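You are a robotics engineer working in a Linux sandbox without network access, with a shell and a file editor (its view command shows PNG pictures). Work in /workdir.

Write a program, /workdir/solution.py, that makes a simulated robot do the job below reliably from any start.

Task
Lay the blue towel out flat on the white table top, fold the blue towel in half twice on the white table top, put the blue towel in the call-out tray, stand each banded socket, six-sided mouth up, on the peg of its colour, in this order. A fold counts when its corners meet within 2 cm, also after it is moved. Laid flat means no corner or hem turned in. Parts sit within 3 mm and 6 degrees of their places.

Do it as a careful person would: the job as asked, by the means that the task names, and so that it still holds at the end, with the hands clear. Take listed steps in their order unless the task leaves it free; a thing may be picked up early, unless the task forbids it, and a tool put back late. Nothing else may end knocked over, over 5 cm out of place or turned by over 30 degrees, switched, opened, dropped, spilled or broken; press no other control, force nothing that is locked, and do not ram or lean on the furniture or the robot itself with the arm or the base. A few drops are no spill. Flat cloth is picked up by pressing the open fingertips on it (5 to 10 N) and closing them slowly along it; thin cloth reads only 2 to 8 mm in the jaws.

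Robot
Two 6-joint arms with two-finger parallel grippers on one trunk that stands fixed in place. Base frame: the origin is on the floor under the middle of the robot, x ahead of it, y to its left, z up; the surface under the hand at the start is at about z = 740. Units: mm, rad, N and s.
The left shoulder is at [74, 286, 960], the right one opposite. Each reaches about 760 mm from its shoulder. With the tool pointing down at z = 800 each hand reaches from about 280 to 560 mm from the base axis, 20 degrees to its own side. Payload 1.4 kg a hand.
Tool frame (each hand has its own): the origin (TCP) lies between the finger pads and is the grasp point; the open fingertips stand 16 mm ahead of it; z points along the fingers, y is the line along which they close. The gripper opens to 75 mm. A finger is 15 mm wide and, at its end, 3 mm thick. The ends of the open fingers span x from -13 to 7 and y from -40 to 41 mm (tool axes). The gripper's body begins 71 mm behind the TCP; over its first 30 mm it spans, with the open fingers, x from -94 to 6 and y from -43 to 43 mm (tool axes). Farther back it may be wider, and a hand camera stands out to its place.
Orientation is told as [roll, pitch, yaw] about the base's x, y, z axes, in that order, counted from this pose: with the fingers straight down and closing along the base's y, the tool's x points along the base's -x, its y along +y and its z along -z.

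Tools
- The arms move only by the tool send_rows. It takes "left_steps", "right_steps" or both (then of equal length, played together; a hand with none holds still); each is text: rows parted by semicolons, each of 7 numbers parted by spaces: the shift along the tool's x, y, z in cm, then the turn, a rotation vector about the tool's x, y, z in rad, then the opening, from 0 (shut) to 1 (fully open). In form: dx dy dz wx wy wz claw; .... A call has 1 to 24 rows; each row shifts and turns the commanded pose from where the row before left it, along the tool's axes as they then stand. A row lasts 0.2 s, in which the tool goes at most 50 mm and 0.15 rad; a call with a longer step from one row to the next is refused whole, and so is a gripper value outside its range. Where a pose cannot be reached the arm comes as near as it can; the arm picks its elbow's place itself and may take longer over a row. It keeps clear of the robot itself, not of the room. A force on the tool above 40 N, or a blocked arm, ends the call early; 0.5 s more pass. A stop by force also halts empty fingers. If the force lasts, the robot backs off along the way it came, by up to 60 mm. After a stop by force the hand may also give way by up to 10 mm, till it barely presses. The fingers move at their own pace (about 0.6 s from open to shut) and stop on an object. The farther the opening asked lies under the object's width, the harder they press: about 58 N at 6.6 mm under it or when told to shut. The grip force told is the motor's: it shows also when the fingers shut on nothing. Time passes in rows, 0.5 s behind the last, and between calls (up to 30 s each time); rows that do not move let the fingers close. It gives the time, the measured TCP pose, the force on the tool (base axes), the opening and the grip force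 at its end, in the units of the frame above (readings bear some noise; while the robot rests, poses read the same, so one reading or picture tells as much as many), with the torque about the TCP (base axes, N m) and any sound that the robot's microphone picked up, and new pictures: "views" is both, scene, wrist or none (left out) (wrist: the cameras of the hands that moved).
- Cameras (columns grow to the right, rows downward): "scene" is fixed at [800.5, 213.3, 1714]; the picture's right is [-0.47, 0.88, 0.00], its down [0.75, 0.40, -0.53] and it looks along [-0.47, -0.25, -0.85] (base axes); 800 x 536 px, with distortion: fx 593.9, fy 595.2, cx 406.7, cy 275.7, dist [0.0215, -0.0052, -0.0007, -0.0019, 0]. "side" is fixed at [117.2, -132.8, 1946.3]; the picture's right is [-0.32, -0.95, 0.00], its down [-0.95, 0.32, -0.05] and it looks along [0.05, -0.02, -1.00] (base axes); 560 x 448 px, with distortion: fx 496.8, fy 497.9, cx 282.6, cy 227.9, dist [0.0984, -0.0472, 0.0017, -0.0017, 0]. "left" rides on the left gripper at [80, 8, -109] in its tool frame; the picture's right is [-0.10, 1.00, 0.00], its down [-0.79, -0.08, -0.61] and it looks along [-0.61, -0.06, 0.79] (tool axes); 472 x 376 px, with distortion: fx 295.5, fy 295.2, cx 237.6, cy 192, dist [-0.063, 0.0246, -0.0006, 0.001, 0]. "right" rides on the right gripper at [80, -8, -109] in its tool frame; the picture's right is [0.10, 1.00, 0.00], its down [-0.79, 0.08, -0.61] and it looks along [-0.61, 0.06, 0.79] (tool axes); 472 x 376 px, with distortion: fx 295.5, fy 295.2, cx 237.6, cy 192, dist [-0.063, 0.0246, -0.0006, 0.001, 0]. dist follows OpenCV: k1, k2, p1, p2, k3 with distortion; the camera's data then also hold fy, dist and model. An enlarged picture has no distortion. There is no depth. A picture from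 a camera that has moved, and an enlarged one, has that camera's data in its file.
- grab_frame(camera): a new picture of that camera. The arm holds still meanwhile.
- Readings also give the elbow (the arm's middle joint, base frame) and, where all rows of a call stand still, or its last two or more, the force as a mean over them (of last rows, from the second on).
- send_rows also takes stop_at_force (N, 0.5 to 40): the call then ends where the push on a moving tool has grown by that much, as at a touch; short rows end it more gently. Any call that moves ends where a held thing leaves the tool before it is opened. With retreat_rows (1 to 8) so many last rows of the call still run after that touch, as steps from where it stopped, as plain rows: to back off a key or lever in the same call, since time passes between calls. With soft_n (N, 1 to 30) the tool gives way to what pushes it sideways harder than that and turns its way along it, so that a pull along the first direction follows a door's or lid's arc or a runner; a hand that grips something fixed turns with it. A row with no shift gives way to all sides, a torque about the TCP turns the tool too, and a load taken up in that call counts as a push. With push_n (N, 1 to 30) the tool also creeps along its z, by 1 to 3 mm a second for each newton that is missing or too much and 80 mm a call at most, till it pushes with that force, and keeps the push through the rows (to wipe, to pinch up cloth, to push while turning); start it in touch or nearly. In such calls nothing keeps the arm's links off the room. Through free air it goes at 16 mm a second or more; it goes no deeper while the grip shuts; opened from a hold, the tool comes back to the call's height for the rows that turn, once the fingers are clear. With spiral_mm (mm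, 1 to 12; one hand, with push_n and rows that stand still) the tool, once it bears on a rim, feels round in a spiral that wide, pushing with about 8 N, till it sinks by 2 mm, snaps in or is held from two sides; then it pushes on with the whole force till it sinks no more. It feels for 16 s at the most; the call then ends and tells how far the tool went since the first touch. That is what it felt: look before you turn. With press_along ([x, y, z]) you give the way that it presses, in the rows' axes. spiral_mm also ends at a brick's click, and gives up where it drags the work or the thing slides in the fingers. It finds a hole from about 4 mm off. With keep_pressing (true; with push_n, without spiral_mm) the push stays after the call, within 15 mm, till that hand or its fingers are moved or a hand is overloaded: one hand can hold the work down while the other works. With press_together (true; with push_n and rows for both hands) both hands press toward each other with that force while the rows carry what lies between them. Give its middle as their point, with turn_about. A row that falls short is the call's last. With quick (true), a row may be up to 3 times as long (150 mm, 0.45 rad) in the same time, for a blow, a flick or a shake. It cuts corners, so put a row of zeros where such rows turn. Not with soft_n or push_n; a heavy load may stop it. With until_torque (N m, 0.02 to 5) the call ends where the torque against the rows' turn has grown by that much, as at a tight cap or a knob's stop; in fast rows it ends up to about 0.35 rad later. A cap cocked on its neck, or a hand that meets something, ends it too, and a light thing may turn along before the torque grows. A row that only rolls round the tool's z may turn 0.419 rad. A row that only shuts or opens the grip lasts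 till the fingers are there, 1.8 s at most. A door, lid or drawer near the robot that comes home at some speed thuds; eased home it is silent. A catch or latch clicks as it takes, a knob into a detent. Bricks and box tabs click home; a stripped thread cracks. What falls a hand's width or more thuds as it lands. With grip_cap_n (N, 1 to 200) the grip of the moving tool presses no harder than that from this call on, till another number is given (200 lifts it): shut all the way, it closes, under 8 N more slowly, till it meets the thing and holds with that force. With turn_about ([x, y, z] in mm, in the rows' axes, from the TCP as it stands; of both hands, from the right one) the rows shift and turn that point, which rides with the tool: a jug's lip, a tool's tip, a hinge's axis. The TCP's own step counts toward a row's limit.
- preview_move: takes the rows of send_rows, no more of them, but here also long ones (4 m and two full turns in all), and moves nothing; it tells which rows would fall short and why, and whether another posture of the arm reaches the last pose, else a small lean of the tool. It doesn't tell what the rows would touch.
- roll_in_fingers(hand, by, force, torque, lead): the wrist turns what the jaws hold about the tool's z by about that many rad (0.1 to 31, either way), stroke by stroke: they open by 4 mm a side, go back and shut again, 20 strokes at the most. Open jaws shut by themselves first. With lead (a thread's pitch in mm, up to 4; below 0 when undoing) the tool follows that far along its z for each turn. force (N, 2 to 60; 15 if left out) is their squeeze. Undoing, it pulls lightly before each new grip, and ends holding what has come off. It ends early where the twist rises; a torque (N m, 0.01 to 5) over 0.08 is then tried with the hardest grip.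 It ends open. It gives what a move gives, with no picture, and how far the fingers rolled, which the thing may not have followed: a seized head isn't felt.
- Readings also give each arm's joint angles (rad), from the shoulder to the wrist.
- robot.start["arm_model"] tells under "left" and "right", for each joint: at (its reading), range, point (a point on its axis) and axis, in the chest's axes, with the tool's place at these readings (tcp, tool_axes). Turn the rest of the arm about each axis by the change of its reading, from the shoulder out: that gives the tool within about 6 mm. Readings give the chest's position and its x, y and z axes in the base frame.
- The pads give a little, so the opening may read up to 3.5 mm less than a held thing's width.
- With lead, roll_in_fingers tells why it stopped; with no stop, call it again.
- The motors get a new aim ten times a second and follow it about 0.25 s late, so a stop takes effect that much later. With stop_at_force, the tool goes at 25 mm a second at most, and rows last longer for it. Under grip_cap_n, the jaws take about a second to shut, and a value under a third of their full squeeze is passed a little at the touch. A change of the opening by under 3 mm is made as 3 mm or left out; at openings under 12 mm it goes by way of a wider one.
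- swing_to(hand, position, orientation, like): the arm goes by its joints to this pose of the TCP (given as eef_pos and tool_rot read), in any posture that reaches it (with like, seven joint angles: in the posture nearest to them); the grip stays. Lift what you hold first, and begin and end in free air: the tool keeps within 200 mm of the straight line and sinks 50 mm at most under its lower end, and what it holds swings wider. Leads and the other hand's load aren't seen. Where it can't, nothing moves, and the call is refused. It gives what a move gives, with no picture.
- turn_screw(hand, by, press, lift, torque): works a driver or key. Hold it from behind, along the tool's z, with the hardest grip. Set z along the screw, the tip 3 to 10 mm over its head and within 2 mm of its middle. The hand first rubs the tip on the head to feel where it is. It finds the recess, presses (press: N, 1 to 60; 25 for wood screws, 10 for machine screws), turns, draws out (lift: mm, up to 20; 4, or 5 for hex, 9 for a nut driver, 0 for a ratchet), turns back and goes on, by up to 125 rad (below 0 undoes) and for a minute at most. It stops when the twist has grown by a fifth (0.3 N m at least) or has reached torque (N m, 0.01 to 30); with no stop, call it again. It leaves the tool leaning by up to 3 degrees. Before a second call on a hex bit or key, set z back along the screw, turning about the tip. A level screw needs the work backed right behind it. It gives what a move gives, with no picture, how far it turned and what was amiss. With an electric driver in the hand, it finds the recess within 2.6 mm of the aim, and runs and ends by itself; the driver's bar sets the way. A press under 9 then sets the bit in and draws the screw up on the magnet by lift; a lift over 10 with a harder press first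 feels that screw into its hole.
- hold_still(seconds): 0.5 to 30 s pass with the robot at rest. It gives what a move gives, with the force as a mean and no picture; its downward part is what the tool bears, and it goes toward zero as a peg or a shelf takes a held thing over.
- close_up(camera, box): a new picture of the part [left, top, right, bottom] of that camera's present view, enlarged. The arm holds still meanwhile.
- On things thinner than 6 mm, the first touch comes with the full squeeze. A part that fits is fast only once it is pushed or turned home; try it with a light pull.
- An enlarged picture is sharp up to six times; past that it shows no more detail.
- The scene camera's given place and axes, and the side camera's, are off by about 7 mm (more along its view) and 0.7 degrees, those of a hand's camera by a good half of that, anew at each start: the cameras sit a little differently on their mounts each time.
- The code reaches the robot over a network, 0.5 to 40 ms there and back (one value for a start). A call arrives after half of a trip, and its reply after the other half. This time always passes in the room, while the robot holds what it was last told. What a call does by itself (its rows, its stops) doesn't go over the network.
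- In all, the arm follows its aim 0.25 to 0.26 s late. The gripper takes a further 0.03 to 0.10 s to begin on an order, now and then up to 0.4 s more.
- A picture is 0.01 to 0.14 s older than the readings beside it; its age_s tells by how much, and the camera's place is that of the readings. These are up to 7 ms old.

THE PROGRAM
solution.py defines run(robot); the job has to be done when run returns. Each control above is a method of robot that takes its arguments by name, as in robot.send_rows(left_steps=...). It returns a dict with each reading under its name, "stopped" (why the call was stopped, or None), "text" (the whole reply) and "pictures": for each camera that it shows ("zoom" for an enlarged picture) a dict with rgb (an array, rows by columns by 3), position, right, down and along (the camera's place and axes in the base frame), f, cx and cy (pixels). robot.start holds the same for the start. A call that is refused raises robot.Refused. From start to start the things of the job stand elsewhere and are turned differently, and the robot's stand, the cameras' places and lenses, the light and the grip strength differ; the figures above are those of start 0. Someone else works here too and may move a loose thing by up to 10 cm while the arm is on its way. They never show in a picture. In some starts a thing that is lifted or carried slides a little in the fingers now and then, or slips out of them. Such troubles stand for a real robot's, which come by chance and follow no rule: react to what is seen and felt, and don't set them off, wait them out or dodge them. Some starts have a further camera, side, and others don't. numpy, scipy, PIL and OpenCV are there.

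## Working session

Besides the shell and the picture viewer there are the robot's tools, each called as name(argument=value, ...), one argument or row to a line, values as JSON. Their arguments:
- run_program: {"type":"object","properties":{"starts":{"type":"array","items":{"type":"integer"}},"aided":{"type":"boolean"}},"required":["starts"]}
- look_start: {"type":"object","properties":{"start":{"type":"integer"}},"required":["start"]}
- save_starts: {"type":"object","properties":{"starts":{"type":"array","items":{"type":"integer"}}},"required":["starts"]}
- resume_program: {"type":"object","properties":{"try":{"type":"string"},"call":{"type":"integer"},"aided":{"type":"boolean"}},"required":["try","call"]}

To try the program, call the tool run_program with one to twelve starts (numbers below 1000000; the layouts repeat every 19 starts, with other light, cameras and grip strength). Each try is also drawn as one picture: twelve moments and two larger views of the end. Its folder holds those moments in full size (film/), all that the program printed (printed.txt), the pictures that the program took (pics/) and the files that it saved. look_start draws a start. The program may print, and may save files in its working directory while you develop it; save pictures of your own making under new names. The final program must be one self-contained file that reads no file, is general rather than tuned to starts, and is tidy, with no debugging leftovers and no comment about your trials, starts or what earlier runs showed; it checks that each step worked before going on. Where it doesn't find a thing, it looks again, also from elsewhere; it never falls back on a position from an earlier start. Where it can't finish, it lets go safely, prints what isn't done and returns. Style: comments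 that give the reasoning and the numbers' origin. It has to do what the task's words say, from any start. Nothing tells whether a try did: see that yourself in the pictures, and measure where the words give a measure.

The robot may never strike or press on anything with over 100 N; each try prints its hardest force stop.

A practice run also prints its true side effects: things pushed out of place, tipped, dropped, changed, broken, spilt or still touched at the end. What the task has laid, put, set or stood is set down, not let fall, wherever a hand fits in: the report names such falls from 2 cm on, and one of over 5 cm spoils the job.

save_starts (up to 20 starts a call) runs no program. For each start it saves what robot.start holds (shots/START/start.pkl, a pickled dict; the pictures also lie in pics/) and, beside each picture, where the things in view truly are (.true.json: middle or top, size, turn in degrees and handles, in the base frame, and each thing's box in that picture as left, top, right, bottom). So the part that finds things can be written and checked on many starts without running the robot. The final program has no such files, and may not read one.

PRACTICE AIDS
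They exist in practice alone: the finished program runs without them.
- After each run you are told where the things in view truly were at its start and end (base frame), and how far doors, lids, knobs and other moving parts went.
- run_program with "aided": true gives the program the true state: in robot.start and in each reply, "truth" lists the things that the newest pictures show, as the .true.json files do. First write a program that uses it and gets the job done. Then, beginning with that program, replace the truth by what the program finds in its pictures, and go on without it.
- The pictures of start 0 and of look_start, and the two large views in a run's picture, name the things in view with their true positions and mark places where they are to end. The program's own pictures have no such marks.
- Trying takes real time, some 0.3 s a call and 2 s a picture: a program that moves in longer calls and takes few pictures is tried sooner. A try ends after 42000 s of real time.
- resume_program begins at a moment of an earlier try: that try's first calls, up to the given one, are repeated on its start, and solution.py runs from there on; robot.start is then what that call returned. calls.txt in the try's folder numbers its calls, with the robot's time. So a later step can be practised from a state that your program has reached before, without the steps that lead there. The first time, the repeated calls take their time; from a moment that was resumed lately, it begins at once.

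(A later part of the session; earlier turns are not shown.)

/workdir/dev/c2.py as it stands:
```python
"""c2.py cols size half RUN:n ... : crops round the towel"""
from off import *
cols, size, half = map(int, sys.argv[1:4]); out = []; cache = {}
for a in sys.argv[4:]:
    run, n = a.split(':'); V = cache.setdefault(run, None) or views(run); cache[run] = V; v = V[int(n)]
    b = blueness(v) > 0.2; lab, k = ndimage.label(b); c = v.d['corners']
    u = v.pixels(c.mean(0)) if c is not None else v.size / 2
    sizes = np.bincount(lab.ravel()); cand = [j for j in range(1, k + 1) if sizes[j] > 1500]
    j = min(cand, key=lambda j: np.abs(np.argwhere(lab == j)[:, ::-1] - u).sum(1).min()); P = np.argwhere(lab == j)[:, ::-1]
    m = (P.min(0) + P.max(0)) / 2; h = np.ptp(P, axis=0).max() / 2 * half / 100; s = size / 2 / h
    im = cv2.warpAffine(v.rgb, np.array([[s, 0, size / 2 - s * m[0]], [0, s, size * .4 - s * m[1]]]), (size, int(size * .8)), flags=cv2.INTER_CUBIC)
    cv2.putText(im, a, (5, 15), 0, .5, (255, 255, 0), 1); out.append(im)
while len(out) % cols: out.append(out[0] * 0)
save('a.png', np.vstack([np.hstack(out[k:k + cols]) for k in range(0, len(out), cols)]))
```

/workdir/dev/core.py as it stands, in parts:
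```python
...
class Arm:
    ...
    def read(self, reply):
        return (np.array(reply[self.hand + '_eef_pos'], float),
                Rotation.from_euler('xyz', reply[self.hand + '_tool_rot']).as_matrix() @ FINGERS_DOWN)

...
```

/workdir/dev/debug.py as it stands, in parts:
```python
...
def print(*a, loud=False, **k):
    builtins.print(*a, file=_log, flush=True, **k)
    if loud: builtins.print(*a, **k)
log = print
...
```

run_program(
  starts=[66,71,57,60,50,40,42,47,72,81,83,89],
  aided=true,
)

```text
start 66: the program ran to its end; ended at 1016 s after 536 calls; force stops 0; side effects: none; picture: runs/131_start66/film.png
truly, at the start (base frame, mm): blue towel middle [375.0, -292.0, 770.0], its own corners [[497.0, -221.0, 746.0], [415.0, -276.0, 741.0], [281.0, -332.0, 741.0], [333.0, -221.0, 741.0]], 18% lying open; white table top top [304.0, -474.0, 740.0], turned 45.0 degrees; call-out tray top [678.0, -70.0, 744.0], turned -135.0 degrees; red banded socket middle [432.0, 4.0, 755.0], turned 54.0 degrees; blue banded socket middle [461.0, 91.0, 755.0], turned 104.0 degrees; green banded socket middle [539.0, 146.0, 755.0], turned 156.0 degrees; yellow banded socket middle [312.0, -94.0, 755.0], turned 121.0 degrees; purple banded socket middle [425.0, 56.0, 755.0], turned -127.0 degrees; orange banded socket middle [572.0, 200.0, 755.0], turned -135.0 degrees; white banded socket middle [496.0, 60.0, 755.0], turned -154.0 degrees; black banded socket middle [359.0, -9.0, 755.0], turned 46.0 degrees; pink banded socket middle [478.0, 146.0, 755.0], turned -133.0 degrees
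truly, at the end (base frame, mm): blue towel middle [684.0, -71.0, 748.0], its own corners [[658.0, -197.0, 750.0], [662.0, -194.0, 749.0], [664.0, -190.0, 747.0], [660.0, -184.0, 745.0]], 26% lying open; white table top top [304.0, -474.0, 740.0], turned 45.0 degrees; call-out tray top [678.0, -70.0, 744.0], turned -135.0 degrees; red banded socket middle [432.0, 4.0, 755.0], turned 54.0 degrees; blue banded socket middle [461.0, 91.0, 755.0], turned 104.0 degrees; green banded socket middle [539.0, 146.0, 755.0], turned 156.0 degrees; yellow banded socket middle [312.0, -94.0, 755.0], turned 121.0 degrees; purple banded socket middle [425.0, 56.0, 755.0], turned -127.0 degrees; orange banded socket middle [572.0, 200.0, 755.0], turned -135.0 degrees; white banded socket middle [496.0, 60.0, 755.0], turned -154.0 degrees; black banded socket middle [359.0, -9.0, 755.0], turned 46.0 degrees; pink banded socket middle [478.0, 146.0, 755.0], turned -133.0 degrees; folded orange t-shirt middle [-190.0, -785.0, 769.0], turned -134.0 degrees; folded orange t-shirt middle [-174.0, -793.0, 749.0], turned -136.0 degrees
RES end t1015 wall 3532

start 71: the program ran to its end; ended at 625 s after 326 calls; force stops 0; side effects: none; picture: runs/131_start71/film.png
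truly, at the start (base frame, mm): blue towel middle [379.0, 70.0, 763.0], its own corners [[417.0, 207.0, 741.0], [406.0, 109.0, 741.0], [339.0, -52.0, 744.0], [296.0, 69.0, 741.0]], 22% lying open; white table top top [500.0, -170.0, 740.0], turned 90.0 degrees; call-out tray top [479.0, 380.0, 744.0], turned -90.0 degrees; red banded socket middle [282.0, 381.0, 755.0], turned -83.0 degrees; blue banded socket middle [236.0, 185.0, 755.0], turned 115.0 degrees; green banded socket middle [286.0, 451.0, 755.0], turned 117.0 degrees; yellow banded socket middle [260.0, 523.0, 755.0], turned -179.0 degrees; purple banded socket middle [221.0, 355.0, 755.0], turned 144.0 degrees; orange banded socket middle [205.0, 489.0, 755.0], turned 65.0 degrees; white banded socket middle [279.0, 252.0, 755.0], turned 84.0 degrees; black banded socket middle [271.0, 333.0, 755.0], turned -120.0 degrees; pink banded socket middle [202.0, 409.0, 755.0], turned -42.0 degrees; call-out tray middle [445.0, 380.0, 754.0], turned -90.0 degrees; guide plate middle [276.0, 725.0, 748.0], turned -90.0 degrees
truly, at the end (base frame, mm): blue towel middle [469.0, 354.0, 748.0], its own corners [[532.0, 246.0, 747.0], [528.0, 249.0, 745.0], [529.0, 244.0, 750.0], [529.0, 244.0, 748.0]], 27% lying open; white table top top [500.0, -170.0, 740.0], turned 90.0 degrees; call-out tray top [479.0, 380.0, 744.0], turned -90.0 degrees; red banded socket middle [282.0, 381.0, 755.0], turned -83.0 degrees; blue banded socket middle [236.0, 185.0, 755.0], turned 115.0 degrees; green banded socket middle [286.0, 451.0, 755.0], turned 117.0 degrees; yellow banded socket middle [260.0, 523.0, 755.0], turned -179.0 degrees; purple banded socket middle [221.0, 355.0, 755.0], turned 144.0 degrees; orange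 banded socket middle [205.0, 489.0, 755.0], turned 65.0 degrees; white banded socket middle [279.0, 252.0, 755.0], turned 84.0 degrees; black banded socket middle [271.0, 333.0, 755.0], turned -120.0 degrees; pink banded socket middle [202.0, 409.0, 755.0], turned -42.0 degrees; guide plate middle [276.0, 725.0, 748.0], turned -90.0 degrees
RES end t623 wall 2408

start 57: the program ran to its end; ended at 1410 s after 753 calls; force stops 0; side effects: none; picture: runs/131_start57/film.png
truly, at the start (base frame, mm): blue towel middle [450.0, -269.0, 765.0], its own corners [[493.0, -145.0, 741.0], [457.0, -258.0, 741.0], [417.0, -411.0, 742.0], [390.0, -253.0, 741.0]], 21% lying open; white table top top [500.0, -470.0, 740.0], turned 90.0 degrees; call-out tray top [479.0, 80.0, 744.0], turned -90.0 degrees; red banded socket middle [203.0, -159.0, 755.0], turned -57.0 degrees; blue banded socket middle [264.0, 17.0, 755.0], turned 99.0 degrees; green banded socket middle [253.0, -31.0, 755.0], turned -4.0 degrees; yellow banded socket middle [247.0, -96.0, 755.0], turned -84.0 degrees; purple banded socket middle [213.0, 262.0, 755.0], turned 42.0 degrees; orange banded socket middle [261.0, 158.0, 755.0], turned -83.0 degrees; white banded socket middle [242.0, 61.0, 755.0], turned -63.0 degrees; black banded socket middle [262.0, 109.0, 755.0], turned 71.0 degrees; pink banded socket middle [190.0, 132.0, 755.0], turned -86.0 degrees; call-out tray middle [445.0, 80.0, 754.0], turned -90.0 degrees
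truly, at the end (base frame, mm): blue towel middle [383.0, -343.0, 742.0], its own corners [[228.0, -138.0, 743.0], [488.0, -111.0, 741.0], [556.0, -543.0, 741.0], [260.0, -572.0, 741.0]], 97% lying open; white table top top [500.0, -470.0, 740.0], turned 90.0 degrees; call-out tray top [479.0, 80.0, 744.0], turned -90.0 degrees; red banded socket middle [211.0, -51.0, 755.0], turned -43.0 degrees; blue banded socket middle [264.0, 17.0, 755.0], turned 99.0 degrees; green banded socket middle [253.0, -31.0, 755.0], turned -4.0 degrees; yellow banded socket middle [213.0, -8.0, 755.0], turned -102.0 degrees; purple banded socket middle [213.0, 262.0, 755.0], turned 42.0 degrees; orange banded socket middle [261.0, 158.0, 755.0], turned -83.0 degrees; white banded socket middle [242.0, 61.0, 755.0], turned -63.0 degrees; black banded socket middle [262.0, 109.0, 755.0], turned 71.0 degrees; pink banded socket middle [190.0, 132.0, 755.0], turned -86.0 degrees; spring retainer middle [225.0, 627.0, 744.0], turned -90.0 degrees; rocker arm middle [254.0, 555.0, 745.0], turned -90.0 degrees; rocker arm middle [254.0, 503.0, 745.0], turned -90.0 degrees; cover nut middle [290.0, 638.0, 745.0], turned -90.0 degrees
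RES end t1410 wall 5156

start 60: the program ran to its end; ended at 477 s after 250 calls; force stops 0; side effects: none; picture: runs/131_start60/film.png
truly, at the start (base frame, mm): blue towel middle [349.0, -270.0, 767.0], its own corners [[464.0, -217.0, 744.0], [346.0, -264.0, 741.0], [215.0, -301.0, 746.0], [365.0, -208.0, 744.0]], 19% lying open; white table top top [304.0, -474.0, 740.0], turned 45.0 degrees; call-out tray top [678.0, -70.0, 744.0], turned -135.0 degrees; red banded socket middle [345.0, 4.0, 755.0], turned -80.0 degrees; blue banded socket middle [443.0, -1.0, 755.0], turned 161.0 degrees; green banded socket middle [469.0, 32.0, 755.0], turned 156.0 degrees; yellow banded socket middle [523.0, 68.0, 755.0], turned 75.0 degrees; purple banded socket middle [385.0, 51.0, 755.0], turned 124.0 degrees; orange banded socket middle [580.0, 206.0, 755.0], turned -145.0 degrees; white banded socket middle [621.0, 240.0, 755.0], turned -111.0 degrees; black banded socket middle [549.0, 115.0, 755.0], turned -153.0 degrees; pink banded socket middle [533.0, 174.0, 755.0], turned -161.0 degrees
truly, at the end (base frame, mm): blue towel middle [679.0, -74.0, 748.0], its own corners [[660.0, -196.0, 747.0], [660.0, -194.0, 745.0], [652.0, -196.0, 751.0], [654.0, -193.0, 749.0]], 27% lying open; white table top top [304.0, -474.0, 740.0], turned 45.0 degrees; call-out tray top [678.0, -70.0, 744.0], turned -135.0 degrees; red banded socket middle [345.0, 4.0, 755.0], turned -80.0 degrees; blue banded socket middle [443.0, -1.0, 755.0], turned 161.0 degrees; green banded socket middle [469.0, 32.0, 755.0], turned 156.0 degrees; yellow banded socket middle [523.0, 68.0, 755.0], turned 75.0 degrees; purple banded socket middle [385.0, 51.0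, 755.0], turned 124.0 degrees; orange banded socket middle [580.0, 206.0, 755.0], turned -145.0 degrees; white banded socket middle [621.0, 240.0, 755.0], turned -111.0 degrees; black banded socket middle [549.0, 115.0, 755.0], turned -153.0 degrees; pink banded socket middle [533.0, 174.0, 755.0], turned -161.0 degrees; folded orange t-shirt middle [-190.0, -785.0, 769.0], turned -134.0 degrees; folded orange t-shirt middle [-174.0, -793.0, 749.0], turned -136.0 degrees
RES end t476 wall 1450

start 50: the program ran to its end; ended at 1427 s after 719 calls; force stops 0; side effects: none; picture: runs/131_start50/film.png
truly, at the start (base frame, mm): blue towel middle [446.0, -1.0, 765.0], its own corners [[441.0, 145.0, 741.0], [458.0, 29.0, 741.0], [435.0, -140.0, 743.0], [379.0, 11.0, 741.0]], 20% lying open; white table top top [500.0, -170.0, 740.0], turned 90.0 degrees; call-out tray top [479.0, 380.0, 744.0], turned -90.0 degrees; red banded socket middle [198.0, 245.0, 755.0], turned -116.0 degrees; blue banded socket middle [268.0, 368.0, 755.0], turned 98.0 degrees; green banded socket middle [259.0, 501.0, 755.0], turned -94.0 degrees; yellow banded socket middle [227.0, 342.0, 755.0], turned -7.0 degrees; purple banded socket middle [256.0, 294.0, 755.0], turned -161.0 degrees; orange banded socket middle [275.0, 412.0, 755.0], turned 100.0 degrees; white banded socket middle [226.0, 136.0, 755.0], turned -1.0 degrees; black banded socket middle [210.0, 528.0, 755.0], turned 87.0 degrees; pink banded socket middle [220.0, 445.0, 755.0], turned -68.0 degrees; call-out tray middle [445.0, 380.0, 754.0], turned -90.0 degrees
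truly, at the end (base frame, mm): blue towel middle [283.0, -243.0, 751.0], its own corners [[222.0, -97.0, 741.0], [335.0, -88.0, 753.0], [232.0, -485.0, 752.0], [326.0, -367.0, 741.0]], 34% lying open; white table top top [500.0, -170.0, 740.0], turned 90.0 degrees; call-out tray top [479.0, 380.0, 744.0], turned -90.0 degrees; red banded socket middle [198.0, 245.0, 755.0], turned -116.0 degrees; blue banded socket middle [268.0, 368.0, 755.0], turned 98.0 degrees; green banded socket middle [259.0, 501.0, 755.0], turned -94.0 degrees; yellow banded socket middle [227.0, 342.0, 755.0], turned -7.0 degrees; purple banded socket middle [256.0, 294.0, 755.0], turned -161.0 degrees; orange banded socket middle [275.0, 412.0, 755.0], turned 100.0 degrees; white banded socket middle [226.0, 136.0, 755.0], turned -1.0 degrees; black banded socket middle [210.0, 528.0, 755.0], turned 87.0 degrees; pink banded socket middle [220.0, 445.0, 755.0], turned -68.0 degrees; guide plate middle [276.0, 725.0, 748.0], turned -90.0 degrees
RES end t1427 wall 5515

start 40: the program ran to its end; ended at 1450 s after 702 calls; force stops 0; side effects: none; picture: runs/131_start40/film.png
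truly, at the start (base frame, mm): blue towel middle [380.0, 92.0, 767.0], its own corners [[462.0, 195.0, 753.0], [400.0, 82.0, 741.0], [299.0, -4.0, 742.0], [324.0, 102.0, 741.0]], 16% lying open; white table top top [500.0, -170.0, 740.0], turned 90.0 degrees; call-out tray top [479.0, 380.0, 744.0], turned -90.0 degrees; red banded socket middle [196.0, 151.0, 755.0], turned 7.0 degrees; blue banded socket middle [246.0, 448.0, 755.0], turned 126.0 degrees; green banded socket middle [198.0, 424.0, 755.0], turned -66.0 degrees; yellow banded socket middle [247.0, 384.0, 755.0], turned -179.0 degrees; purple banded socket middle [266.0, 524.0, 755.0], turned -11.0 degrees; orange banded socket middle [204.0, 477.0, 755.0], turned -163.0 degrees; white banded socket middle [264.0, 282.0, 755.0], turned -129.0 degrees; black banded socket middle [192.0, 309.0, 755.0], turned 75.0 degrees; pink banded socket middle [246.0, 113.0, 755.0], turned -145.0 degrees; call-out tray middle [445.0, 380.0, 754.0], turned -90.0 degrees; guide plate middle [276.0, 725.0, 748.0], turned -90.0 degrees
truly, at the end (base frame, mm): blue towel middle [419.0, -215.0, 742.0], its own corners [[441.0, -429.0, 750.0], [294.0, -431.0, 741.0], [293.0, 3.0, 742.0], [440.0, -1.0, 747.0]], 79% lying open; white table top top [500.0, -170.0, 740.0], turned 90.0 degrees; call-out tray top [479.0, 380.0, 744.0], turned -90.0 degrees; red banded socket middle [196.0, 151.0, 755.0], turned 7.0 degrees; blue banded socket middle [246.0, 448.0, 755.0], turned 126.0 degrees; green banded socket middle [198.0, 424.0, 755.0], turned -66.0 degrees; yellow banded socket middle [247.0, 384.0, 755.0], turned -179.0 degrees; purple banded socket middle [266.0, 524.0, 755.0], turned -11.0 degrees; orange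 banded socket middle [204.0, 477.0, 755.0], turned -163.0 degrees; white banded socket middle [264.0, 282.0, 755.0], turned -129.0 degrees; black banded socket middle [192.0, 309.0, 755.0], turned 75.0 degrees; pink banded socket middle [246.0, 113.0, 755.0], turned -145.0 degrees
NO SIDE
RES end t1450 wall 4152

start 42: the program ran to its end; ended at 1433 s after 672 calls; force stops 0; side effects: none; picture: runs/131_start42/film.png
truly, at the start (base frame, mm): blue towel middle [380.0, 97.0, 768.0], its own corners [[454.0, 202.0, 741.0], [396.0, 142.0, 741.0], [325.0, -29.0, 741.0], [334.0, 147.0, 741.0]], 18% lying open; white table top top [500.0, -170.0, 740.0], turned 90.0 degrees; call-out tray top [479.0, 380.0, 744.0], turned -90.0 degrees; red banded socket middle [276.0, 334.0, 755.0], turned 119.0 degrees; blue banded socket middle [195.0, 447.0, 755.0], turned -139.0 degrees; green banded socket middle [250.0, 545.0, 755.0], turned 67.0 degrees; yellow banded socket middle [189.0, 522.0, 755.0], turned -25.0 degrees; purple banded socket middle [280.0, 279.0, 755.0], turned -138.0 degrees; orange banded socket middle [253.0, 83.0, 755.0], turned 83.0 degrees; white banded socket middle [270.0, 443.0, 755.0], turned 101.0 degrees; black banded socket middle [212.0, 318.0, 755.0], turned -84.0 degrees; pink banded socket middle [200.0, 257.0, 755.0], turned -56.0 degrees; call-out tray middle [445.0, 380.0, 754.0], turned -90.0 degrees
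truly, at the end (base frame, mm): blue towel middle [423.0, -212.0, 743.0], its own corners [[297.0, -1.0, 741.0], [434.0, 1.0, 748.0], [453.0, -427.0, 744.0], [313.0, -426.0, 741.0]], 70% lying open; white table top top [500.0, -170.0, 740.0], turned 90.0 degrees; call-out tray top [479.0, 380.0, 744.0], turned -90.0 degrees; red banded socket middle [276.0, 334.0, 755.0], turned 119.0 degrees; blue banded socket middle [195.0, 447.0, 755.0], turned -139.0 degrees; green banded socket middle [250.0, 545.0, 755.0], turned 67.0 degrees; yellow banded socket middle [189.0, 522.0, 755.0], turned -25.0 degrees; purple banded socket middle [280.0, 279.0, 755.0], turned -138.0 degrees; orange banded socket middle [253.0, 83.0, 755.0], turned 83.0 degrees; white banded socket middle [270.0, 443.0, 755.0], turned 101.0 degrees; black banded socket middle [212.0, 318.0, 755.0], turned -84.0 degrees; pink banded socket middle [200.0, 257.0, 755.0], turned -56.0 degrees
NO SIDE
RES end t1433 wall 3532

start 47: the program ran to its end; ended at 1434 s after 796 calls; force stops 0; side effects: none; picture: runs/131_start47/film.png
truly, at the start (base frame, mm): blue towel middle [375.0, -292.0, 770.0], its own corners [[497.0, -221.0, 746.0], [415.0, -276.0, 741.0], [281.0, -332.0, 741.0], [333.0, -221.0, 741.0]], 18% lying open; white table top top [304.0, -474.0, 740.0], turned 45.0 degrees; call-out tray top [678.0, -70.0, 744.0], turned -135.0 degrees; red banded socket middle [432.0, 4.0, 755.0], turned 54.0 degrees; blue banded socket middle [461.0, 91.0, 755.0], turned 104.0 degrees; green banded socket middle [539.0, 146.0, 755.0], turned 156.0 degrees; yellow banded socket middle [312.0, -94.0, 755.0], turned 121.0 degrees; purple banded socket middle [425.0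, 56.0, 755.0], turned -127.0 degrees; orange banded socket middle [572.0, 200.0, 755.0], turned -135.0 degrees; white banded socket middle [496.0, 60.0, 755.0], turned -154.0 degrees; black banded socket middle [359.0, -9.0, 755.0], turned 46.0 degrees; pink banded socket middle [478.0, 146.0, 755.0], turned -133.0 degrees
truly, at the end (base frame, mm): blue towel middle [301.0, -438.0, 751.0], its own corners [[441.0, -305.0, 741.0], [315.0, -244.0, 741.0], [303.0, -529.0, 747.0], [289.0, -589.0, 751.0]], 39% lying open; white table top top [304.0, -474.0, 740.0], turned 45.0 degrees; call-out tray top [678.0, -70.0, 744.0], turned -135.0 degrees; red banded socket middle [432.0, 4.0, 755.0], turned 54.0 degrees; blue banded socket middle [461.0, 91.0, 755.0], turned 104.0 degrees; green banded socket middle [539.0, 146.0, 755.0], turned 156.0 degrees; yellow banded socket middle [312.0, -94.0, 755.0], turned 121.0 degrees; purple banded socket middle [425.0, 56.0, 755.0], turned -127.0 degrees; orange banded socket middle [572.0, 200.0, 755.0], turned -135.0 degrees; white banded socket middle [496.0, 60.0, 755.0], turned -154.0 degrees; black banded socket middle [359.0, -9.0, 755.0], turned 46.0 degrees; pink banded socket middle [478.0, 146.0, 755.0], turned -133.0 degrees; folded orange t-shirt middle [-190.0, -785.0, 769.0], turned -134.0 degrees; folded orange t-shirt middle [-174.0, -793.0, 749.0], turned -136.0 degrees
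NO SIDE
RES end t1434 wall 4261

start 72: the program ran to its end; ended at 575 s after 288 calls; force stops 0; side effects: none; picture: runs/131_start72/film.png
truly, at the start (base frame, mm): blue towel middle [383.0, 101.0, 765.0], its own corners [[455.0, 214.0, 743.0], [404.0, 139.0, 741.0], [330.0, -45.0, 742.0], [309.0, 132.0, 741.0]], 21% lying open; white table top top [500.0, -170.0, 740.0], turned 90.0 degrees; call-out tray top [479.0, 380.0, 744.0], turned -90.0 degrees; red banded socket middle [272.0, 468.0, 755.0], turned -108.0 degrees; blue banded socket middle [237.0, 223.0, 755.0], turned 94.0 degrees; green banded socket middle [232.0, 360.0, 755.0], turned -119.0 degrees; yellow banded socket middle [271.0, 330.0, 755.0], turned 13.0 degrees; purple banded socket middle [200.0, 59.0, 755.0], turned 52.0 degrees; orange banded socket middle [213.0, 506.0, 755.0], turned -102.0 degrees; white banded socket middle [231.0, 300.0, 755.0], turned 97.0 degrees; black banded socket middle [272.0, 516.0, 755.0], turned -73.0 degrees; pink banded socket middle [204.0, 450.0, 755.0], turned -109.0 degrees; call-out tray middle [445.0, 380.0, 754.0], turned -90.0 degrees
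truly, at the end (base frame, mm): blue towel middle [471.0, 374.0, 747.0], its own corners [[529.0, 263.0, 754.0], [528.0, 265.0, 752.0], [537.0, 269.0, 747.0], [535.0, 270.0, 745.0]], 27% lying open; white table top top [500.0, -170.0, 740.0], turned 90.0 degrees; call-out tray top [479.0, 380.0, 744.0], turned -90.0 degrees; red banded socket middle [272.0, 468.0, 755.0], turned -108.0 degrees; blue banded socket middle [237.0, 223.0, 755.0], turned 94.0 degrees; green banded socket middle [232.0, 360.0, 755.0], turned -119.0 degrees; yellow banded socket middle [271.0, 330.0, 755.0], turned 13.0 degrees; purple banded socket middle [225.0, 162.0, 755.0], turned 18.0 degrees; orange banded socket middle [213.0, 506.0, 755.0], turned -102.0 degrees; white banded socket middle [231.0, 300.0, 755.0], turned 97.0 degrees; black banded socket middle [272.0, 516.0, 755.0], turned -73.0 degrees; pink banded socket middle [204.0, 450.0, 755.0], turned -109.0 degrees
RES end t573 wall 1712

start 81: the program ran to its end; ended at 983 s after 511 calls; force stops 0; side effects: none; picture: runs/131_start81/film.png
truly, at the start (base frame, mm): blue towel middle [336.0, -342.0, 767.0], its own corners [[467.0, -307.0, 747.0], [353.0, -331.0, 741.0], [210.0, -360.0, 741.0], [279.0, -274.0, 741.0]], 17% lying open; white table top top [304.0, -545.0, 740.0], turned 45.0 degrees; call-out tray top [678.0, -141.0, 744.0], turned -135.0 degrees; red banded socket middle [553.0, 61.0, 755.0], turned -154.0 degrees; blue banded socket middle [471.0, -11.0, 755.0], turned -113.0 degrees; green banded socket middle [590.0, 155.0, 755.0], turned 116.0 degrees; yellow banded socket middle [518.0, 34.0, 755.0], turned -24.0 degrees; purple banded socket middle [450.0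, 35.0, 755.0], turned 6.0 degrees; orange banded socket middle [547.0, 113.0, 755.0], turned 176.0 degrees; white banded socket middle [410.0, -40.0, 755.0], turned 108.0 degrees; black banded socket middle [384.0, -80.0, 755.0], turned -65.0 degrees; pink banded socket middle [602.0, 74.0, 755.0], turned -143.0 degrees
truly, at the end (base frame, mm): blue towel middle [676.0, -140.0, 748.0], its own corners [[649.0, -259.0, 747.0], [650.0, -258.0, 745.0], [636.0, -259.0, 755.0], [636.0, -257.0, 746.0]], 27% lying open; white table top top [304.0, -545.0, 740.0], turned 45.0 degrees; call-out tray top [678.0, -141.0, 744.0], turned -135.0 degrees; red banded socket middle [553.0, 61.0, 755.0], turned -154.0 degrees; blue banded socket middle [471.0, -11.0, 755.0], turned -113.0 degrees; green banded socket middle [590.0, 155.0, 755.0], turned 116.0 degrees; yellow banded socket middle [518.0, 34.0, 755.0], turned -24.0 degrees; purple banded socket middle [450.0, 35.0, 755.0], turned 6.0 degrees; orange banded socket middle [547.0, 113.0, 755.0], turned 176.0 degrees; white banded socket middle [410.0, -40.0, 755.0], turned 108.0 degrees; black banded socket middle [384.0, -80.0, 755.0], turned -65.0 degrees; pink banded socket middle [602.0, 74.0, 755.0], turned -143.0 degrees; folded orange t-shirt middle [-190.0, -855.0, 769.0], turned -134.0 degrees; folded orange t-shirt middle [-174.0, -864.0, 749.0], turned -136.0 degrees
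RES end t982 wall 3611

start 83: the program ran to its end; ended at 1413 s after 712 calls; force stops 0; side effects: none; picture: runs/131_start83/film.png
truly, at the start (base frame, mm): blue towel middle [397.0, -260.0, 768.0], its own corners [[517.0, -193.0, 741.0], [432.0, -250.0, 741.0], [251.0, -316.0, 741.0], [350.0, -186.0, 741.0]], 20% lying open; white table top top [304.0, -474.0, 740.0], turned 45.0 degrees; call-out tray top [678.0, -70.0, 744.0], turned -135.0 degrees; red banded socket middle [430.0, 8.0, 755.0], turned -157.0 degrees; blue banded socket middle [424.0, -40.0, 755.0], turned -175.0 degrees; green banded socket middle [297.0, -60.0, 755.0], turned 97.0 degrees; yellow banded socket middle [515.0, 65.0, 755.0], turned 95.0 degrees; purple banded socket middle [566.0, 163.0, 755.0], turned -68.0 degrees; orange banded socket middle [576.0, 218.0, 755.0], turned 37.0 degrees; white banded socket middle [487.0, 116.0, 755.0], turned -174.0 degrees; black banded socket middle [262.0, -85.0, 755.0], turned -33.0 degrees; pink banded socket middle [656.0, 210.0, 755.0], turned -67.0 degrees
truly, at the end (base frame, mm): blue towel middle [280.0, -371.0, 742.0], its own corners [[140.0, -597.0, 744.0], [422.0, -565.0, 753.0], [412.0, -145.0, 746.0], [229.0, -190.0, 746.0]], 92% lying open; white table top top [304.0, -474.0, 740.0], turned 45.0 degrees; call-out tray top [678.0, -70.0, 744.0], turned -135.0 degrees; red banded socket middle [430.0, 8.0, 755.0], turned -157.0 degrees; blue banded socket middle [424.0, -40.0, 755.0], turned -175.0 degrees; green banded socket middle [297.0, -60.0, 755.0], turned 97.0 degrees; yellow banded socket middle [515.0, 65.0, 755.0], turned 95.0 degrees; purple banded socket middle [566.0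, 163.0, 755.0], turned -68.0 degrees; orange banded socket middle [576.0, 218.0, 755.0], turned 37.0 degrees; white banded socket middle [487.0, 116.0, 755.0], turned -174.0 degrees; black banded socket middle [262.0, -85.0, 755.0], turned -33.0 degrees; pink banded socket middle [656.0, 210.0, 755.0], turned -67.0 degrees; folded orange t-shirt middle [-190.0, -785.0, 769.0], turned -134.0 degrees; folded orange t-shirt middle [-174.0, -793.0, 749.0], turned -136.0 degrees
RES end t1413 wall 4659

start 89: the program ran to its end; ended at 837 s after 402 calls; force stops 0; side effects: tote socket on the floor; blue towel on the floor; picture: runs/131_start89/film.png
truly, at the start (base frame, mm): blue towel middle [362.0, -282.0, 760.0], its own corners [[497.0, -248.0, 755.0], [409.0, -260.0, 741.0], [243.0, -347.0, 742.0], [333.0, -198.0, 741.0]], 23% lying open; white table top top [304.0, -474.0, 740.0], turned 45.0 degrees; call-out tray top [678.0, -70.0, 744.0], turned -135.0 degrees; red banded socket middle [608.0, 201.0, 755.0], turned 121.0 degrees; blue banded socket middle [469.0, 46.0, 755.0], turned -42.0 degrees; green banded socket middle [338.0, -8.0, 755.0], turned -171.0 degrees; yellow banded socket middle [526.0, 123.0, 755.0], turned -68.0 degrees; purple banded socket middle [464.0, 126.0, 755.0], turned -116.0 degrees; orange banded socket middle [631.0, 239.0, 755.0], turned 50.0 degrees; white banded socket middle [596.0, 149.0, 755.0], turned -78.0 degrees; black banded socket middle [512.0, 65.0, 755.0], turned -125.0 degrees; pink banded socket middle [541.0, 192.0, 755.0], turned 120.0 degrees; call-out tray middle [654.0, -46.0, 754.0], turned -135.0 degrees
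truly, at the end (base frame, mm): blue towel middle [471.0, 363.0, 18.0], its own corners [[413.0, 213.0, 28.0], [521.0, 318.0, 1.0], [461.0, 391.0, 1.0], [509.0, 526.0, 1.0]], 23% lying open; white table top top [304.0, -474.0, 740.0], turned 45.0 degrees; call-out tray top [678.0, -70.0, 744.0], turned -135.0 degrees; red banded socket middle [608.0, 201.0, 755.0], turned 121.0 degrees; blue banded socket middle [469.0, 46.0, 755.0], turned -42.0 degrees; green banded socket middle [522.0, 348.0, 10.0], turned -175.0 degrees; yellow banded socket middle [526.0, 123.0, 755.0], turned -68.0 degrees; purple banded socket middle [464.0, 126.0, 755.0], turned -116.0 degrees; orange banded socket middle [631.0, 239.0, 755.0], turned 50.0 degrees; white banded socket middle [596.0, 149.0, 755.0], turned -78.0 degrees; black banded socket middle [512.0, 65.0, 755.0], turned -125.0 degrees; pink banded socket middle [541.0, 192.0, 755.0], turned 120.0 degrees; folded orange t-shirt middle [-190.0, -785.0, 769.0], turned -134.0 degrees; folded orange t-shirt middle [-174.0, -793.0, 749.0], turned -136.0 degrees
RES end t837 wall 2876
```

```bash
cd /workdir/dev; du -sh ../runs; python3 lay4.py 131 2>&1
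```

```text
1.3G	../runs
40: -17 Ao24 Ao38 Ao72 i101(BT -9,-1,-4,1 0,0,1,5) o78 i98(gT -9,-1,-8,22 4,2,3,4) o77 i101(BT -9,3,-6,3 1,1,0,2) o78 i101(gT -8,-1,-9,6 2,3,3,2) o78 i97(BT -9,2,-8,28 2,1,1,3)
42: -18 Ao72 i97(BT 6,26,-9,-8 13,11,11,2) o63 i98(gF -10,19,-8,0 2,16,3,2) w101(gF -10,4,-7,4 1,14,4,7) w101(gF -10,3,-2,3 1,13,1,6) o64 o68 i91(gF 2,31,-11,40 4,20,4,6) w91(gF 2,30,-10,40 4,20,4,6) o60 o63 i100(gF -1,4,-15,4 1,13,2,2) o72
47: -18 Ao28 Ao44 oX40 oX40 oX40 oX46 oX39 oX43 oX30 oX29 oX44 oX30 oX33 oX46 oX46 oX44
50: -18 Ao27 AoX54 Ao37 Ao31 Ao27 AoX39 AoX28 AoX35 AoX27
57: -20 Ao51 i97(BT -1,0,-1,21 2,2,5,2) o71 i99(gF 1,8,0,3 1,9,2,4) p99(gF 0,7,0,3 1,7,2,4) S1 S2 -27 AoX44 AoX30 AoX36 AoX52 AoX47 Ao69 i88(BF 3,29,3,23 13,1,5,3) w99(BT -2,2,5,5 13,0,5,1) o62
60: -19 Ao62 o69 i100(gF -1,0,3,4 0,2,2,3) S1 S2 S3
66: -17 AoX37 AoX42 Ao48 Ao69 i99(gF 2,8,2,1 1,16,5,2) p99(gF 2,5,2,1 1,16,4,2) o61 o62 i100(gF -5,3,3,6 1,13,0,13) p100(gF -1,2,3,4 0,12,0,10) S1 S2 S3
71: -20 AoX37 Ao61 o72 i98(gF 0,1,6,9 1,2,1,1) S1 S2 S3
72: -20 Ao71 i101(BT -4,1,5,-2 11,2,6,2) o70 i101(gF -4,-1,-3,-1 1,2,3,2) S1 S2 S3
81: -16 Ao57 i64 o40 AoX26 Ao68 o70 o73 i99(gF 2,2,1,2 0,12,6,14) p100(gF 2,2,0,1 1,6,5,10) S1 S2 S3
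83: -18 AoX34 AoX44 Ao61 i100(BT -1,4,4,0 16,2,12,4) o62 i89(gF 13,35,1,17 4,4,5,13) w91(gF 8,28,1,16 2,7,5,14) w91(gF 8,29,1,16 2,7,5,14) o48 o54 i95(gF 1,1,6,33 4,13,3,11) w95(gF 1,1,6,32 3,14,3,11) oX95(gF 1,1,7,32 3,13,3,11) oX95(gF 1,1,7,32 3,14,3,11) Ao63 i82 o53 o70 i88(BF 3,16,4,38 3,5,12,2) w88(BF 1,21,7,40 3,4,13,1)
89: -22 Ao61 i99(BT -3,5,7,1 1,2,5,1) o59 i85(gF 1,53,-1,41 4,3,6,3) o54 o59 i85 o57 o63
```

```bash
cd /workdir/runs/131_start89; tail -50 log.txt | cut -c1-200
```

```text
  #338 t702 r11 l [-101,570,942] F[3,-4,-2] o74.9 g0 | r [-99,-573,941] F[2,2,-1] o74.9 g0 
survey at 340 2
     towel [[328,-189,741],[428,-218,742],[442,-620,743],[336,-620,741]] 0.63 top 774.0 apart ['106', '446']
flat? short by [3,113,-7,115] area 0.627 blunt [1,2,7,3] turn False
near hem [[313,-188,742],[321,-617,742]] 428 outward True
  #341 t707 r24 l [399,180,892] F[3,-1,0] o74.9 g0 
  #342 t710 r11 l [350,-177,808] F[0,-1,2] o74.9 g0 
  #345 t714 r14 r [349,-595,807] F[-1,0,2] o74.9 g0 
  #348 t716 r2 l [342,-216,785] F[-5,8,0] o47.9 g0 | r [358,-605,783] F[-3,5,0] o47.9 g0 
  #349 t718 r3 l [346,-215,753] F[3,-6,-1] o47.9 g0 | r [357,-607,755] F[1,-1,1] o47.9 g0 
  #350 t718 r1 l [346,-217,749] F[-4,7,5] o47.9 g0 | r [357,-608,746] F[3,-2,-1] o47.9 g0 
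  #351 t721 r8 l [346,-219,748] F[-1,1,10] o47.9 g0 
  #352 t723 r8 r [357,-607,744] F[3,-3,10] o47.9 g0 
  #353 t736 r11 l [349,-227,748] F[-2,3,10] o2.3 g52 | r [353,-604,744] F[1,-3,12] o0.0 g23 
  #354 t738 r2 l [346,-220,753] F[0,0,-1] o2.3 g52 | r [356,-607,759] F[0,-1,0] o0.0 g23 stopped in row 2 (right hand): the held thing left the tool; the commanded pose is now the measured one
stopped 0.3
  #355 t740 r7 r [350,-596,805] F[0,0,2] o74.9 g0 
  #358 t742 r2 r [380,-603,784] F[-7,6,1] o56.1 g0 
  #359 t743 r3 r [383,-601,755] F[0,0,2] o56.1 g0 
  #360 t744 r1 r [382,-600,747] F[4,-5,-2] o56.1 g0 
  #361 t746 r8 r [381,-600,743] F[0,0,12] o55.8 g0 
  #362 t760 r13 r [377,-596,742] F[-2,2,13] o3.3 g5 
  #363 t761 r2 r [381,-598,756] F[2,-4,0] o2.3 g52 
  #364 t764 r10 l [342,-227,1044] F[5,-11,4] o2.3 g52 | r [342,-605,1050] F[-2,4,-4] o2.3 g52 
span 379.82327441062665
     towel [[334,-199,1022],[368,-231,820],[361,-652,856],[340,-630,997]] 0.17 top 1068.0 apart ['207', '483']
LAY inward 379.82327441062665
  #366 t769 r24 l [291,-225,797] F[-3,6,1] o2.3 g52 | r [291,-606,791] F[-2,3,0] o2.3 g52 
SNAP over 367     towel [[289,-192,787],[497,-211,741],[475,-641,741],[300,-622,741]] 0.76 top 807.0 apart ['214', '489']
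  #368 t771 r5 l [302,-224,751] F[1,-4,4] o2.3 g52 | r [299,-606,753] F[-1,2,2] o2.3 g52 
SNAP down 369     towel [[299,-191,741],[497,-211,741],[474,-640,741],[311,-618,741]] 0.75 top 770.0 apart ['199', '482']
  #370 t773 r8 l [302,-224,750] F[-3,4,6] o2.3 g52 | r [299,-604,745] F[-1,-1,5] o2.3 g52 
  #371 t777 r16 l [243,-226,753] F[4,-5,8] o55.8 g0 | r [237,-613,748] F[3,1,7] o55.8 g0 
  #372 t778 r3 l [255,-213,801] F[-1,3,-2] o56.1 g0 | r [253,-614,801] F[0,-1,-2] o56.1 g0 
  #373 t783 r24 l [252,521,921] F[4,3,1] o74.9 g0 | r [5,-616,922] F[-1,-6,1] o74.9 g0 
  #374 t786 r10 l [-95,570,939] F[2,-5,-2] o74.9 g0 | r [-98,-574,945] F[2,5,-2] o74.9 g0 
  #379 t792 r24 r [317,-505,1030] F[-4,1,-4] o74.9 g0 
  #380 t794 r7 r [417,-426,1059] F[-2,0,-3] o74.9 g0 
  #383 t798 r11 r [69,-561,1060] F[0,0,0] o74.9 g0 
  #386 t803 r19 r [292,-187,1059] F[1,2,3] o74.9 g0 
  #389 t810 r24 r [389,-387,1030] F[-4,2,-4] o74.9 g0 
  #390 t814 r17 r [416,-620,1011] F[-4,5,-4] o74.9 g0 
  #393 t821 r24 r [496,-344,996] F[8,0,3] o74.9 g0 
  #394 t824 r15 r [528,-176,1012] F[-3,-2,-2] o74.9 g0 
  #397 t828 r8 r [209,-130,969] F[2,2,1] o74.9 g0 
mosaic right 585 ['[360,-493,1186]', '[-13,-533,1187]', '[301,-274,1186]', '[445,-536,1137]', '[518,-264,1138]', '[261,-196,1098]']
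  #400 t834 r24 r [147,-495,953] F[1,1,0] o74.9 g0 
  #401 t837 r12 r [-102,-573,940] F[3,3,-2] o74.9 g0 
Not done: the towel is not folded in the tray, and the sockets are not on their pegs (the towel was not found).
RES end t837 wall 2876
```

```bash
cd /workdir/dev; python3 c2.py 3 520 130 131_start89:340 131_start89:367 131_start89:369 2>&1 | tail -3; ls ../runs/131_start89/film | tr '\n' ' '; ls ../runs/131_start89 | grep "v3[3-9]" | tr '\n' ' '
```

```text
00_0s.png 01_44s.png 02_86s.png 03_135s.png 04_181s.png 05_252s.png 06_340s.png 07_460s.png 08_625s.png 09_684s.png 10_764s.png 11_837s.png v332_scene.jpg v339_scene.jpg v340_side.jpg v344_left.jpg v347_right.jpg v357_right.jpg v365_scene.jpg v367_scene.jpg v369_scene.jpg v375_scene.jpg v376_side.jpg v377_scene.jpg v378_side.jpg v382_right.jpg v385_right.jpg v388_right.jpg v392_right.jpg v396_right.jpg v399_right.jpg 
```

View /workdir/tmp/a.png

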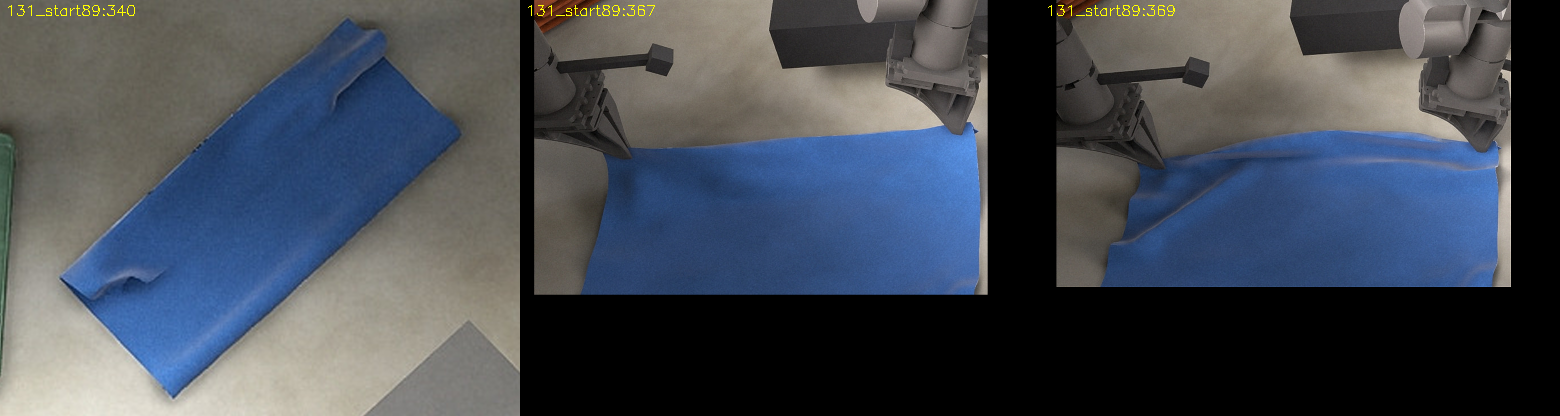

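```bash
cd /workdir/dev; cat > r1.py <<'EOF'
"""r1.py RUN: events of the laying, one line each"""
import sys
L = open('/workdir/runs/%s/log.txt' % sys.argv[1]).read().split('\n'); a, b = (int(sys.argv[2]), int(sys.argv[3])) if len(sys.argv) > 2 else (0, 1e9); n = 0
for i, l in enumerate(L):
    if l.startswith('  #'): n = int(l.split()[0][1:])
    if not a <= n <= b: continue
    if l.startswith(('survey', 'lowest', 'span')): print(n, l[:28], L[i + 1].strip()[6:].split(' top')[0] if L[i + 1].startswith('     towel') else '')
    elif l.startswith(('LAY', 'hem ends', 'near hem', 'STEP', 'folded?', 'SWUNG', 'FELL')): print('   ', l[:150])
    elif 'stopped in' in l: print('   ', l[:110])
EOF
python3 r1.py 131_start50 0 420
```

```text
41 survey at 51 2 [[439,145,741],[457,30,741],[435,-140,743],[378,11,741]] 0.2
41 survey at 53 2 [[439,145,741],[457,30,741],[435,-140,743],[378,11,741]] 0.2
74 lowest [383,-186,1062] [[396,-191,1058],[388,-159,1121],[353,-232,1453],[396,-248,1324]] 0.09
81 span 420.01655839791994 [[323,-55,925],[328,-37,1123],[334,-449,1014],[286,-467,912]] 0.14
84 survey at 86 2 [[416,-81,741],[243,-40,794],[272,-454,766],[294,-465,741]] 0.55
    hem ends [378,-339,742] 0.66 0.04
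91 survey at 93 2 [[309,-14,741],[349,-37,887],[467,-392,741],[348,-445,744]] 0.44
    hem ends [345,-444,742] 0.95 0.76
107 span 491.01483490252747 [[335,-138,966],[325,-30,1153],[356,-371,962],[319,-545,1086]] 0.17
110 survey at 112 2 [[400,-156,741],[243,-39,800],[425,-412,742],[221,-543,747]] 0.48
    hem ends [422,-409,742] 0.76 0.62
117 survey at 119 2 [[273,-92,741],[343,-42,884],[323,-360,741],[490,-455,741]] 0.36
    hem ends [321,-358,742] 0.77 0.62 [369,-376,742] 0.83 0.11 [428,-319,742] 0.96 0.04
132 span 404.3800231492547 [[348,-161,977],[326,-28,1153],[329,-449,1087],[366,-413,969]] 0.19
    LAY outward 404.3800231492547
139 survey at 141 2 [[548,-175,741],[454,-30,741],[449,-449,741],[407,-449,741]] 0.29
166 lowest [419,-143,1029] [[445,-139,1032],[352,-186,1053],[368,-236,1383],[347,-271,1337]] 0.08
175 span 436.5882976120311 [[344,0,1085],[340,-160,844],[322,-502,1045],[351,-382,915]] 0.17
178 survey at 180 2 [[247,6,768],[432,-174,748],[233,-492,778],[386,-367,744]] 0.48
    hem ends [385,-366,742] 0.76 0.58
185 survey at 187 2 [[345,2,856],[216,-152,747],[507,-458,741],[362,-361,745]] 0.53
    hem ends [359,-360,742] 0.34 0.59 [362,-365,742] 0.41 0.57
    LAY outward None
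192 survey at 194 1 [[249,7,748],[184,-151,747],[520,-412,741],[360,-340,745]] 0.56
216 lowest [395,-236,1054] [[333,-229,1471],[347,-177,1225],[402,-248,1052],[334,-233,1160]] 0.11
233 lowest [415,-202,1052] [[357,-244,1473],[336,-194,1224],[422,-212,1049],[353,-239,1158]] 0.1
241 span 459.47385852049166 [[305,-473,1096],[323,-325,859],[357,-7,1074],[327,-179,912]] 0.17
244 survey at 246 2 [[218,-469,795],[426,-345,747],[260,6,761],[380,-198,742]] 0.43
    hem ends [424,-343,742] 0.67 0.67
252 survey at 254 2 [[506,-461,742],[251,-320,746],[359,6,838],[289,-156,741]] 0.49
    hem ends [247,-318,742] 0.63 0.62
267 span 367.3115386002719 [[339,-434,867],[320,-412,1084],[355,-3,1104],[337,-247,1038]] 0.14
    LAY outward 367.3115386002719
274 survey at 276 2 [[284,-422,741],[413,-402,743],[452,2,741],[460,-259,749]] 0.39
298 lowest [412,-180,1044] [[369,-215,1517],[345,-143,1292],[423,-191,1040],[383,-254,1116]] 0.09
305 span 446.02797659216066 [[360,-486,1073],[337,-333,886],[346,0,1074],[337,-100,966]] 0.16
308 survey at 310 2 [[246,-484,754],[406,-351,742],[248,9,758],[362,-114,749]] 0.42
    hem ends [404,-349,742] 0.76 0.80
315 survey at 317 2 [[531,-415,741],[300,-342,743],[349,2,845],[288,-83,741]] 0.36
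    hem ends [297,-340,742] 0.91 0.85 [366,-365,742] 0.84 0.09
330 span 370.89267502753137 [[355,-419,897],[308,-414,1089],[345,-6,1100],[331,-162,1025]] 0.16
    LAY outward 370.89267502753137
337 survey at 339 2 [[321,-409,741],[430,-411,743],[450,6,741],[471,-160,741]] 0.32
361 lowest [379,-118,1086] [[384,-125,1082],[370,-264,1146],[334,-174,1482],[342,-239,1351]] 0.11
370 span 456.702655164231 [[341,6,1085],[337,-157,900],[310,-469,1094],[329,-393,921]] 0.16
373 survey at 375 2 [[246,12,774],[399,-168,744],[209,-465,792],[374,-389,741]] 0.4
    hem ends [371,-387,742] 0.80 0.83
380 survey at 382 2 [[347,11,857],[286,-121,741],[516,-450,758],[341,-367,748]] 0.43
    hem ends [338,-365,742] 0.55 0.77 [370,-372,742] 0.55 0.10
395 span 386.74701039904267 [[341,5,1113],[340,-193,960],[348,-478,955],[319,-432,1085]] 0.16
    LAY outward 386.74701039904267
402 survey at 404 2 [[462,17,741],[390,-180,741],[405,-473,744],[421,-402,746]] 0.29
```

```bash
cd /workdir/dev; R=131_start50; python3 c2.py 4 400 125 $R:82 $R:86 $R:93 $R:141 $R:176 $R:180 $R:187 $R:194 $R:306 $R:310 $R:317 $R:331
```

```text
(no output)
```

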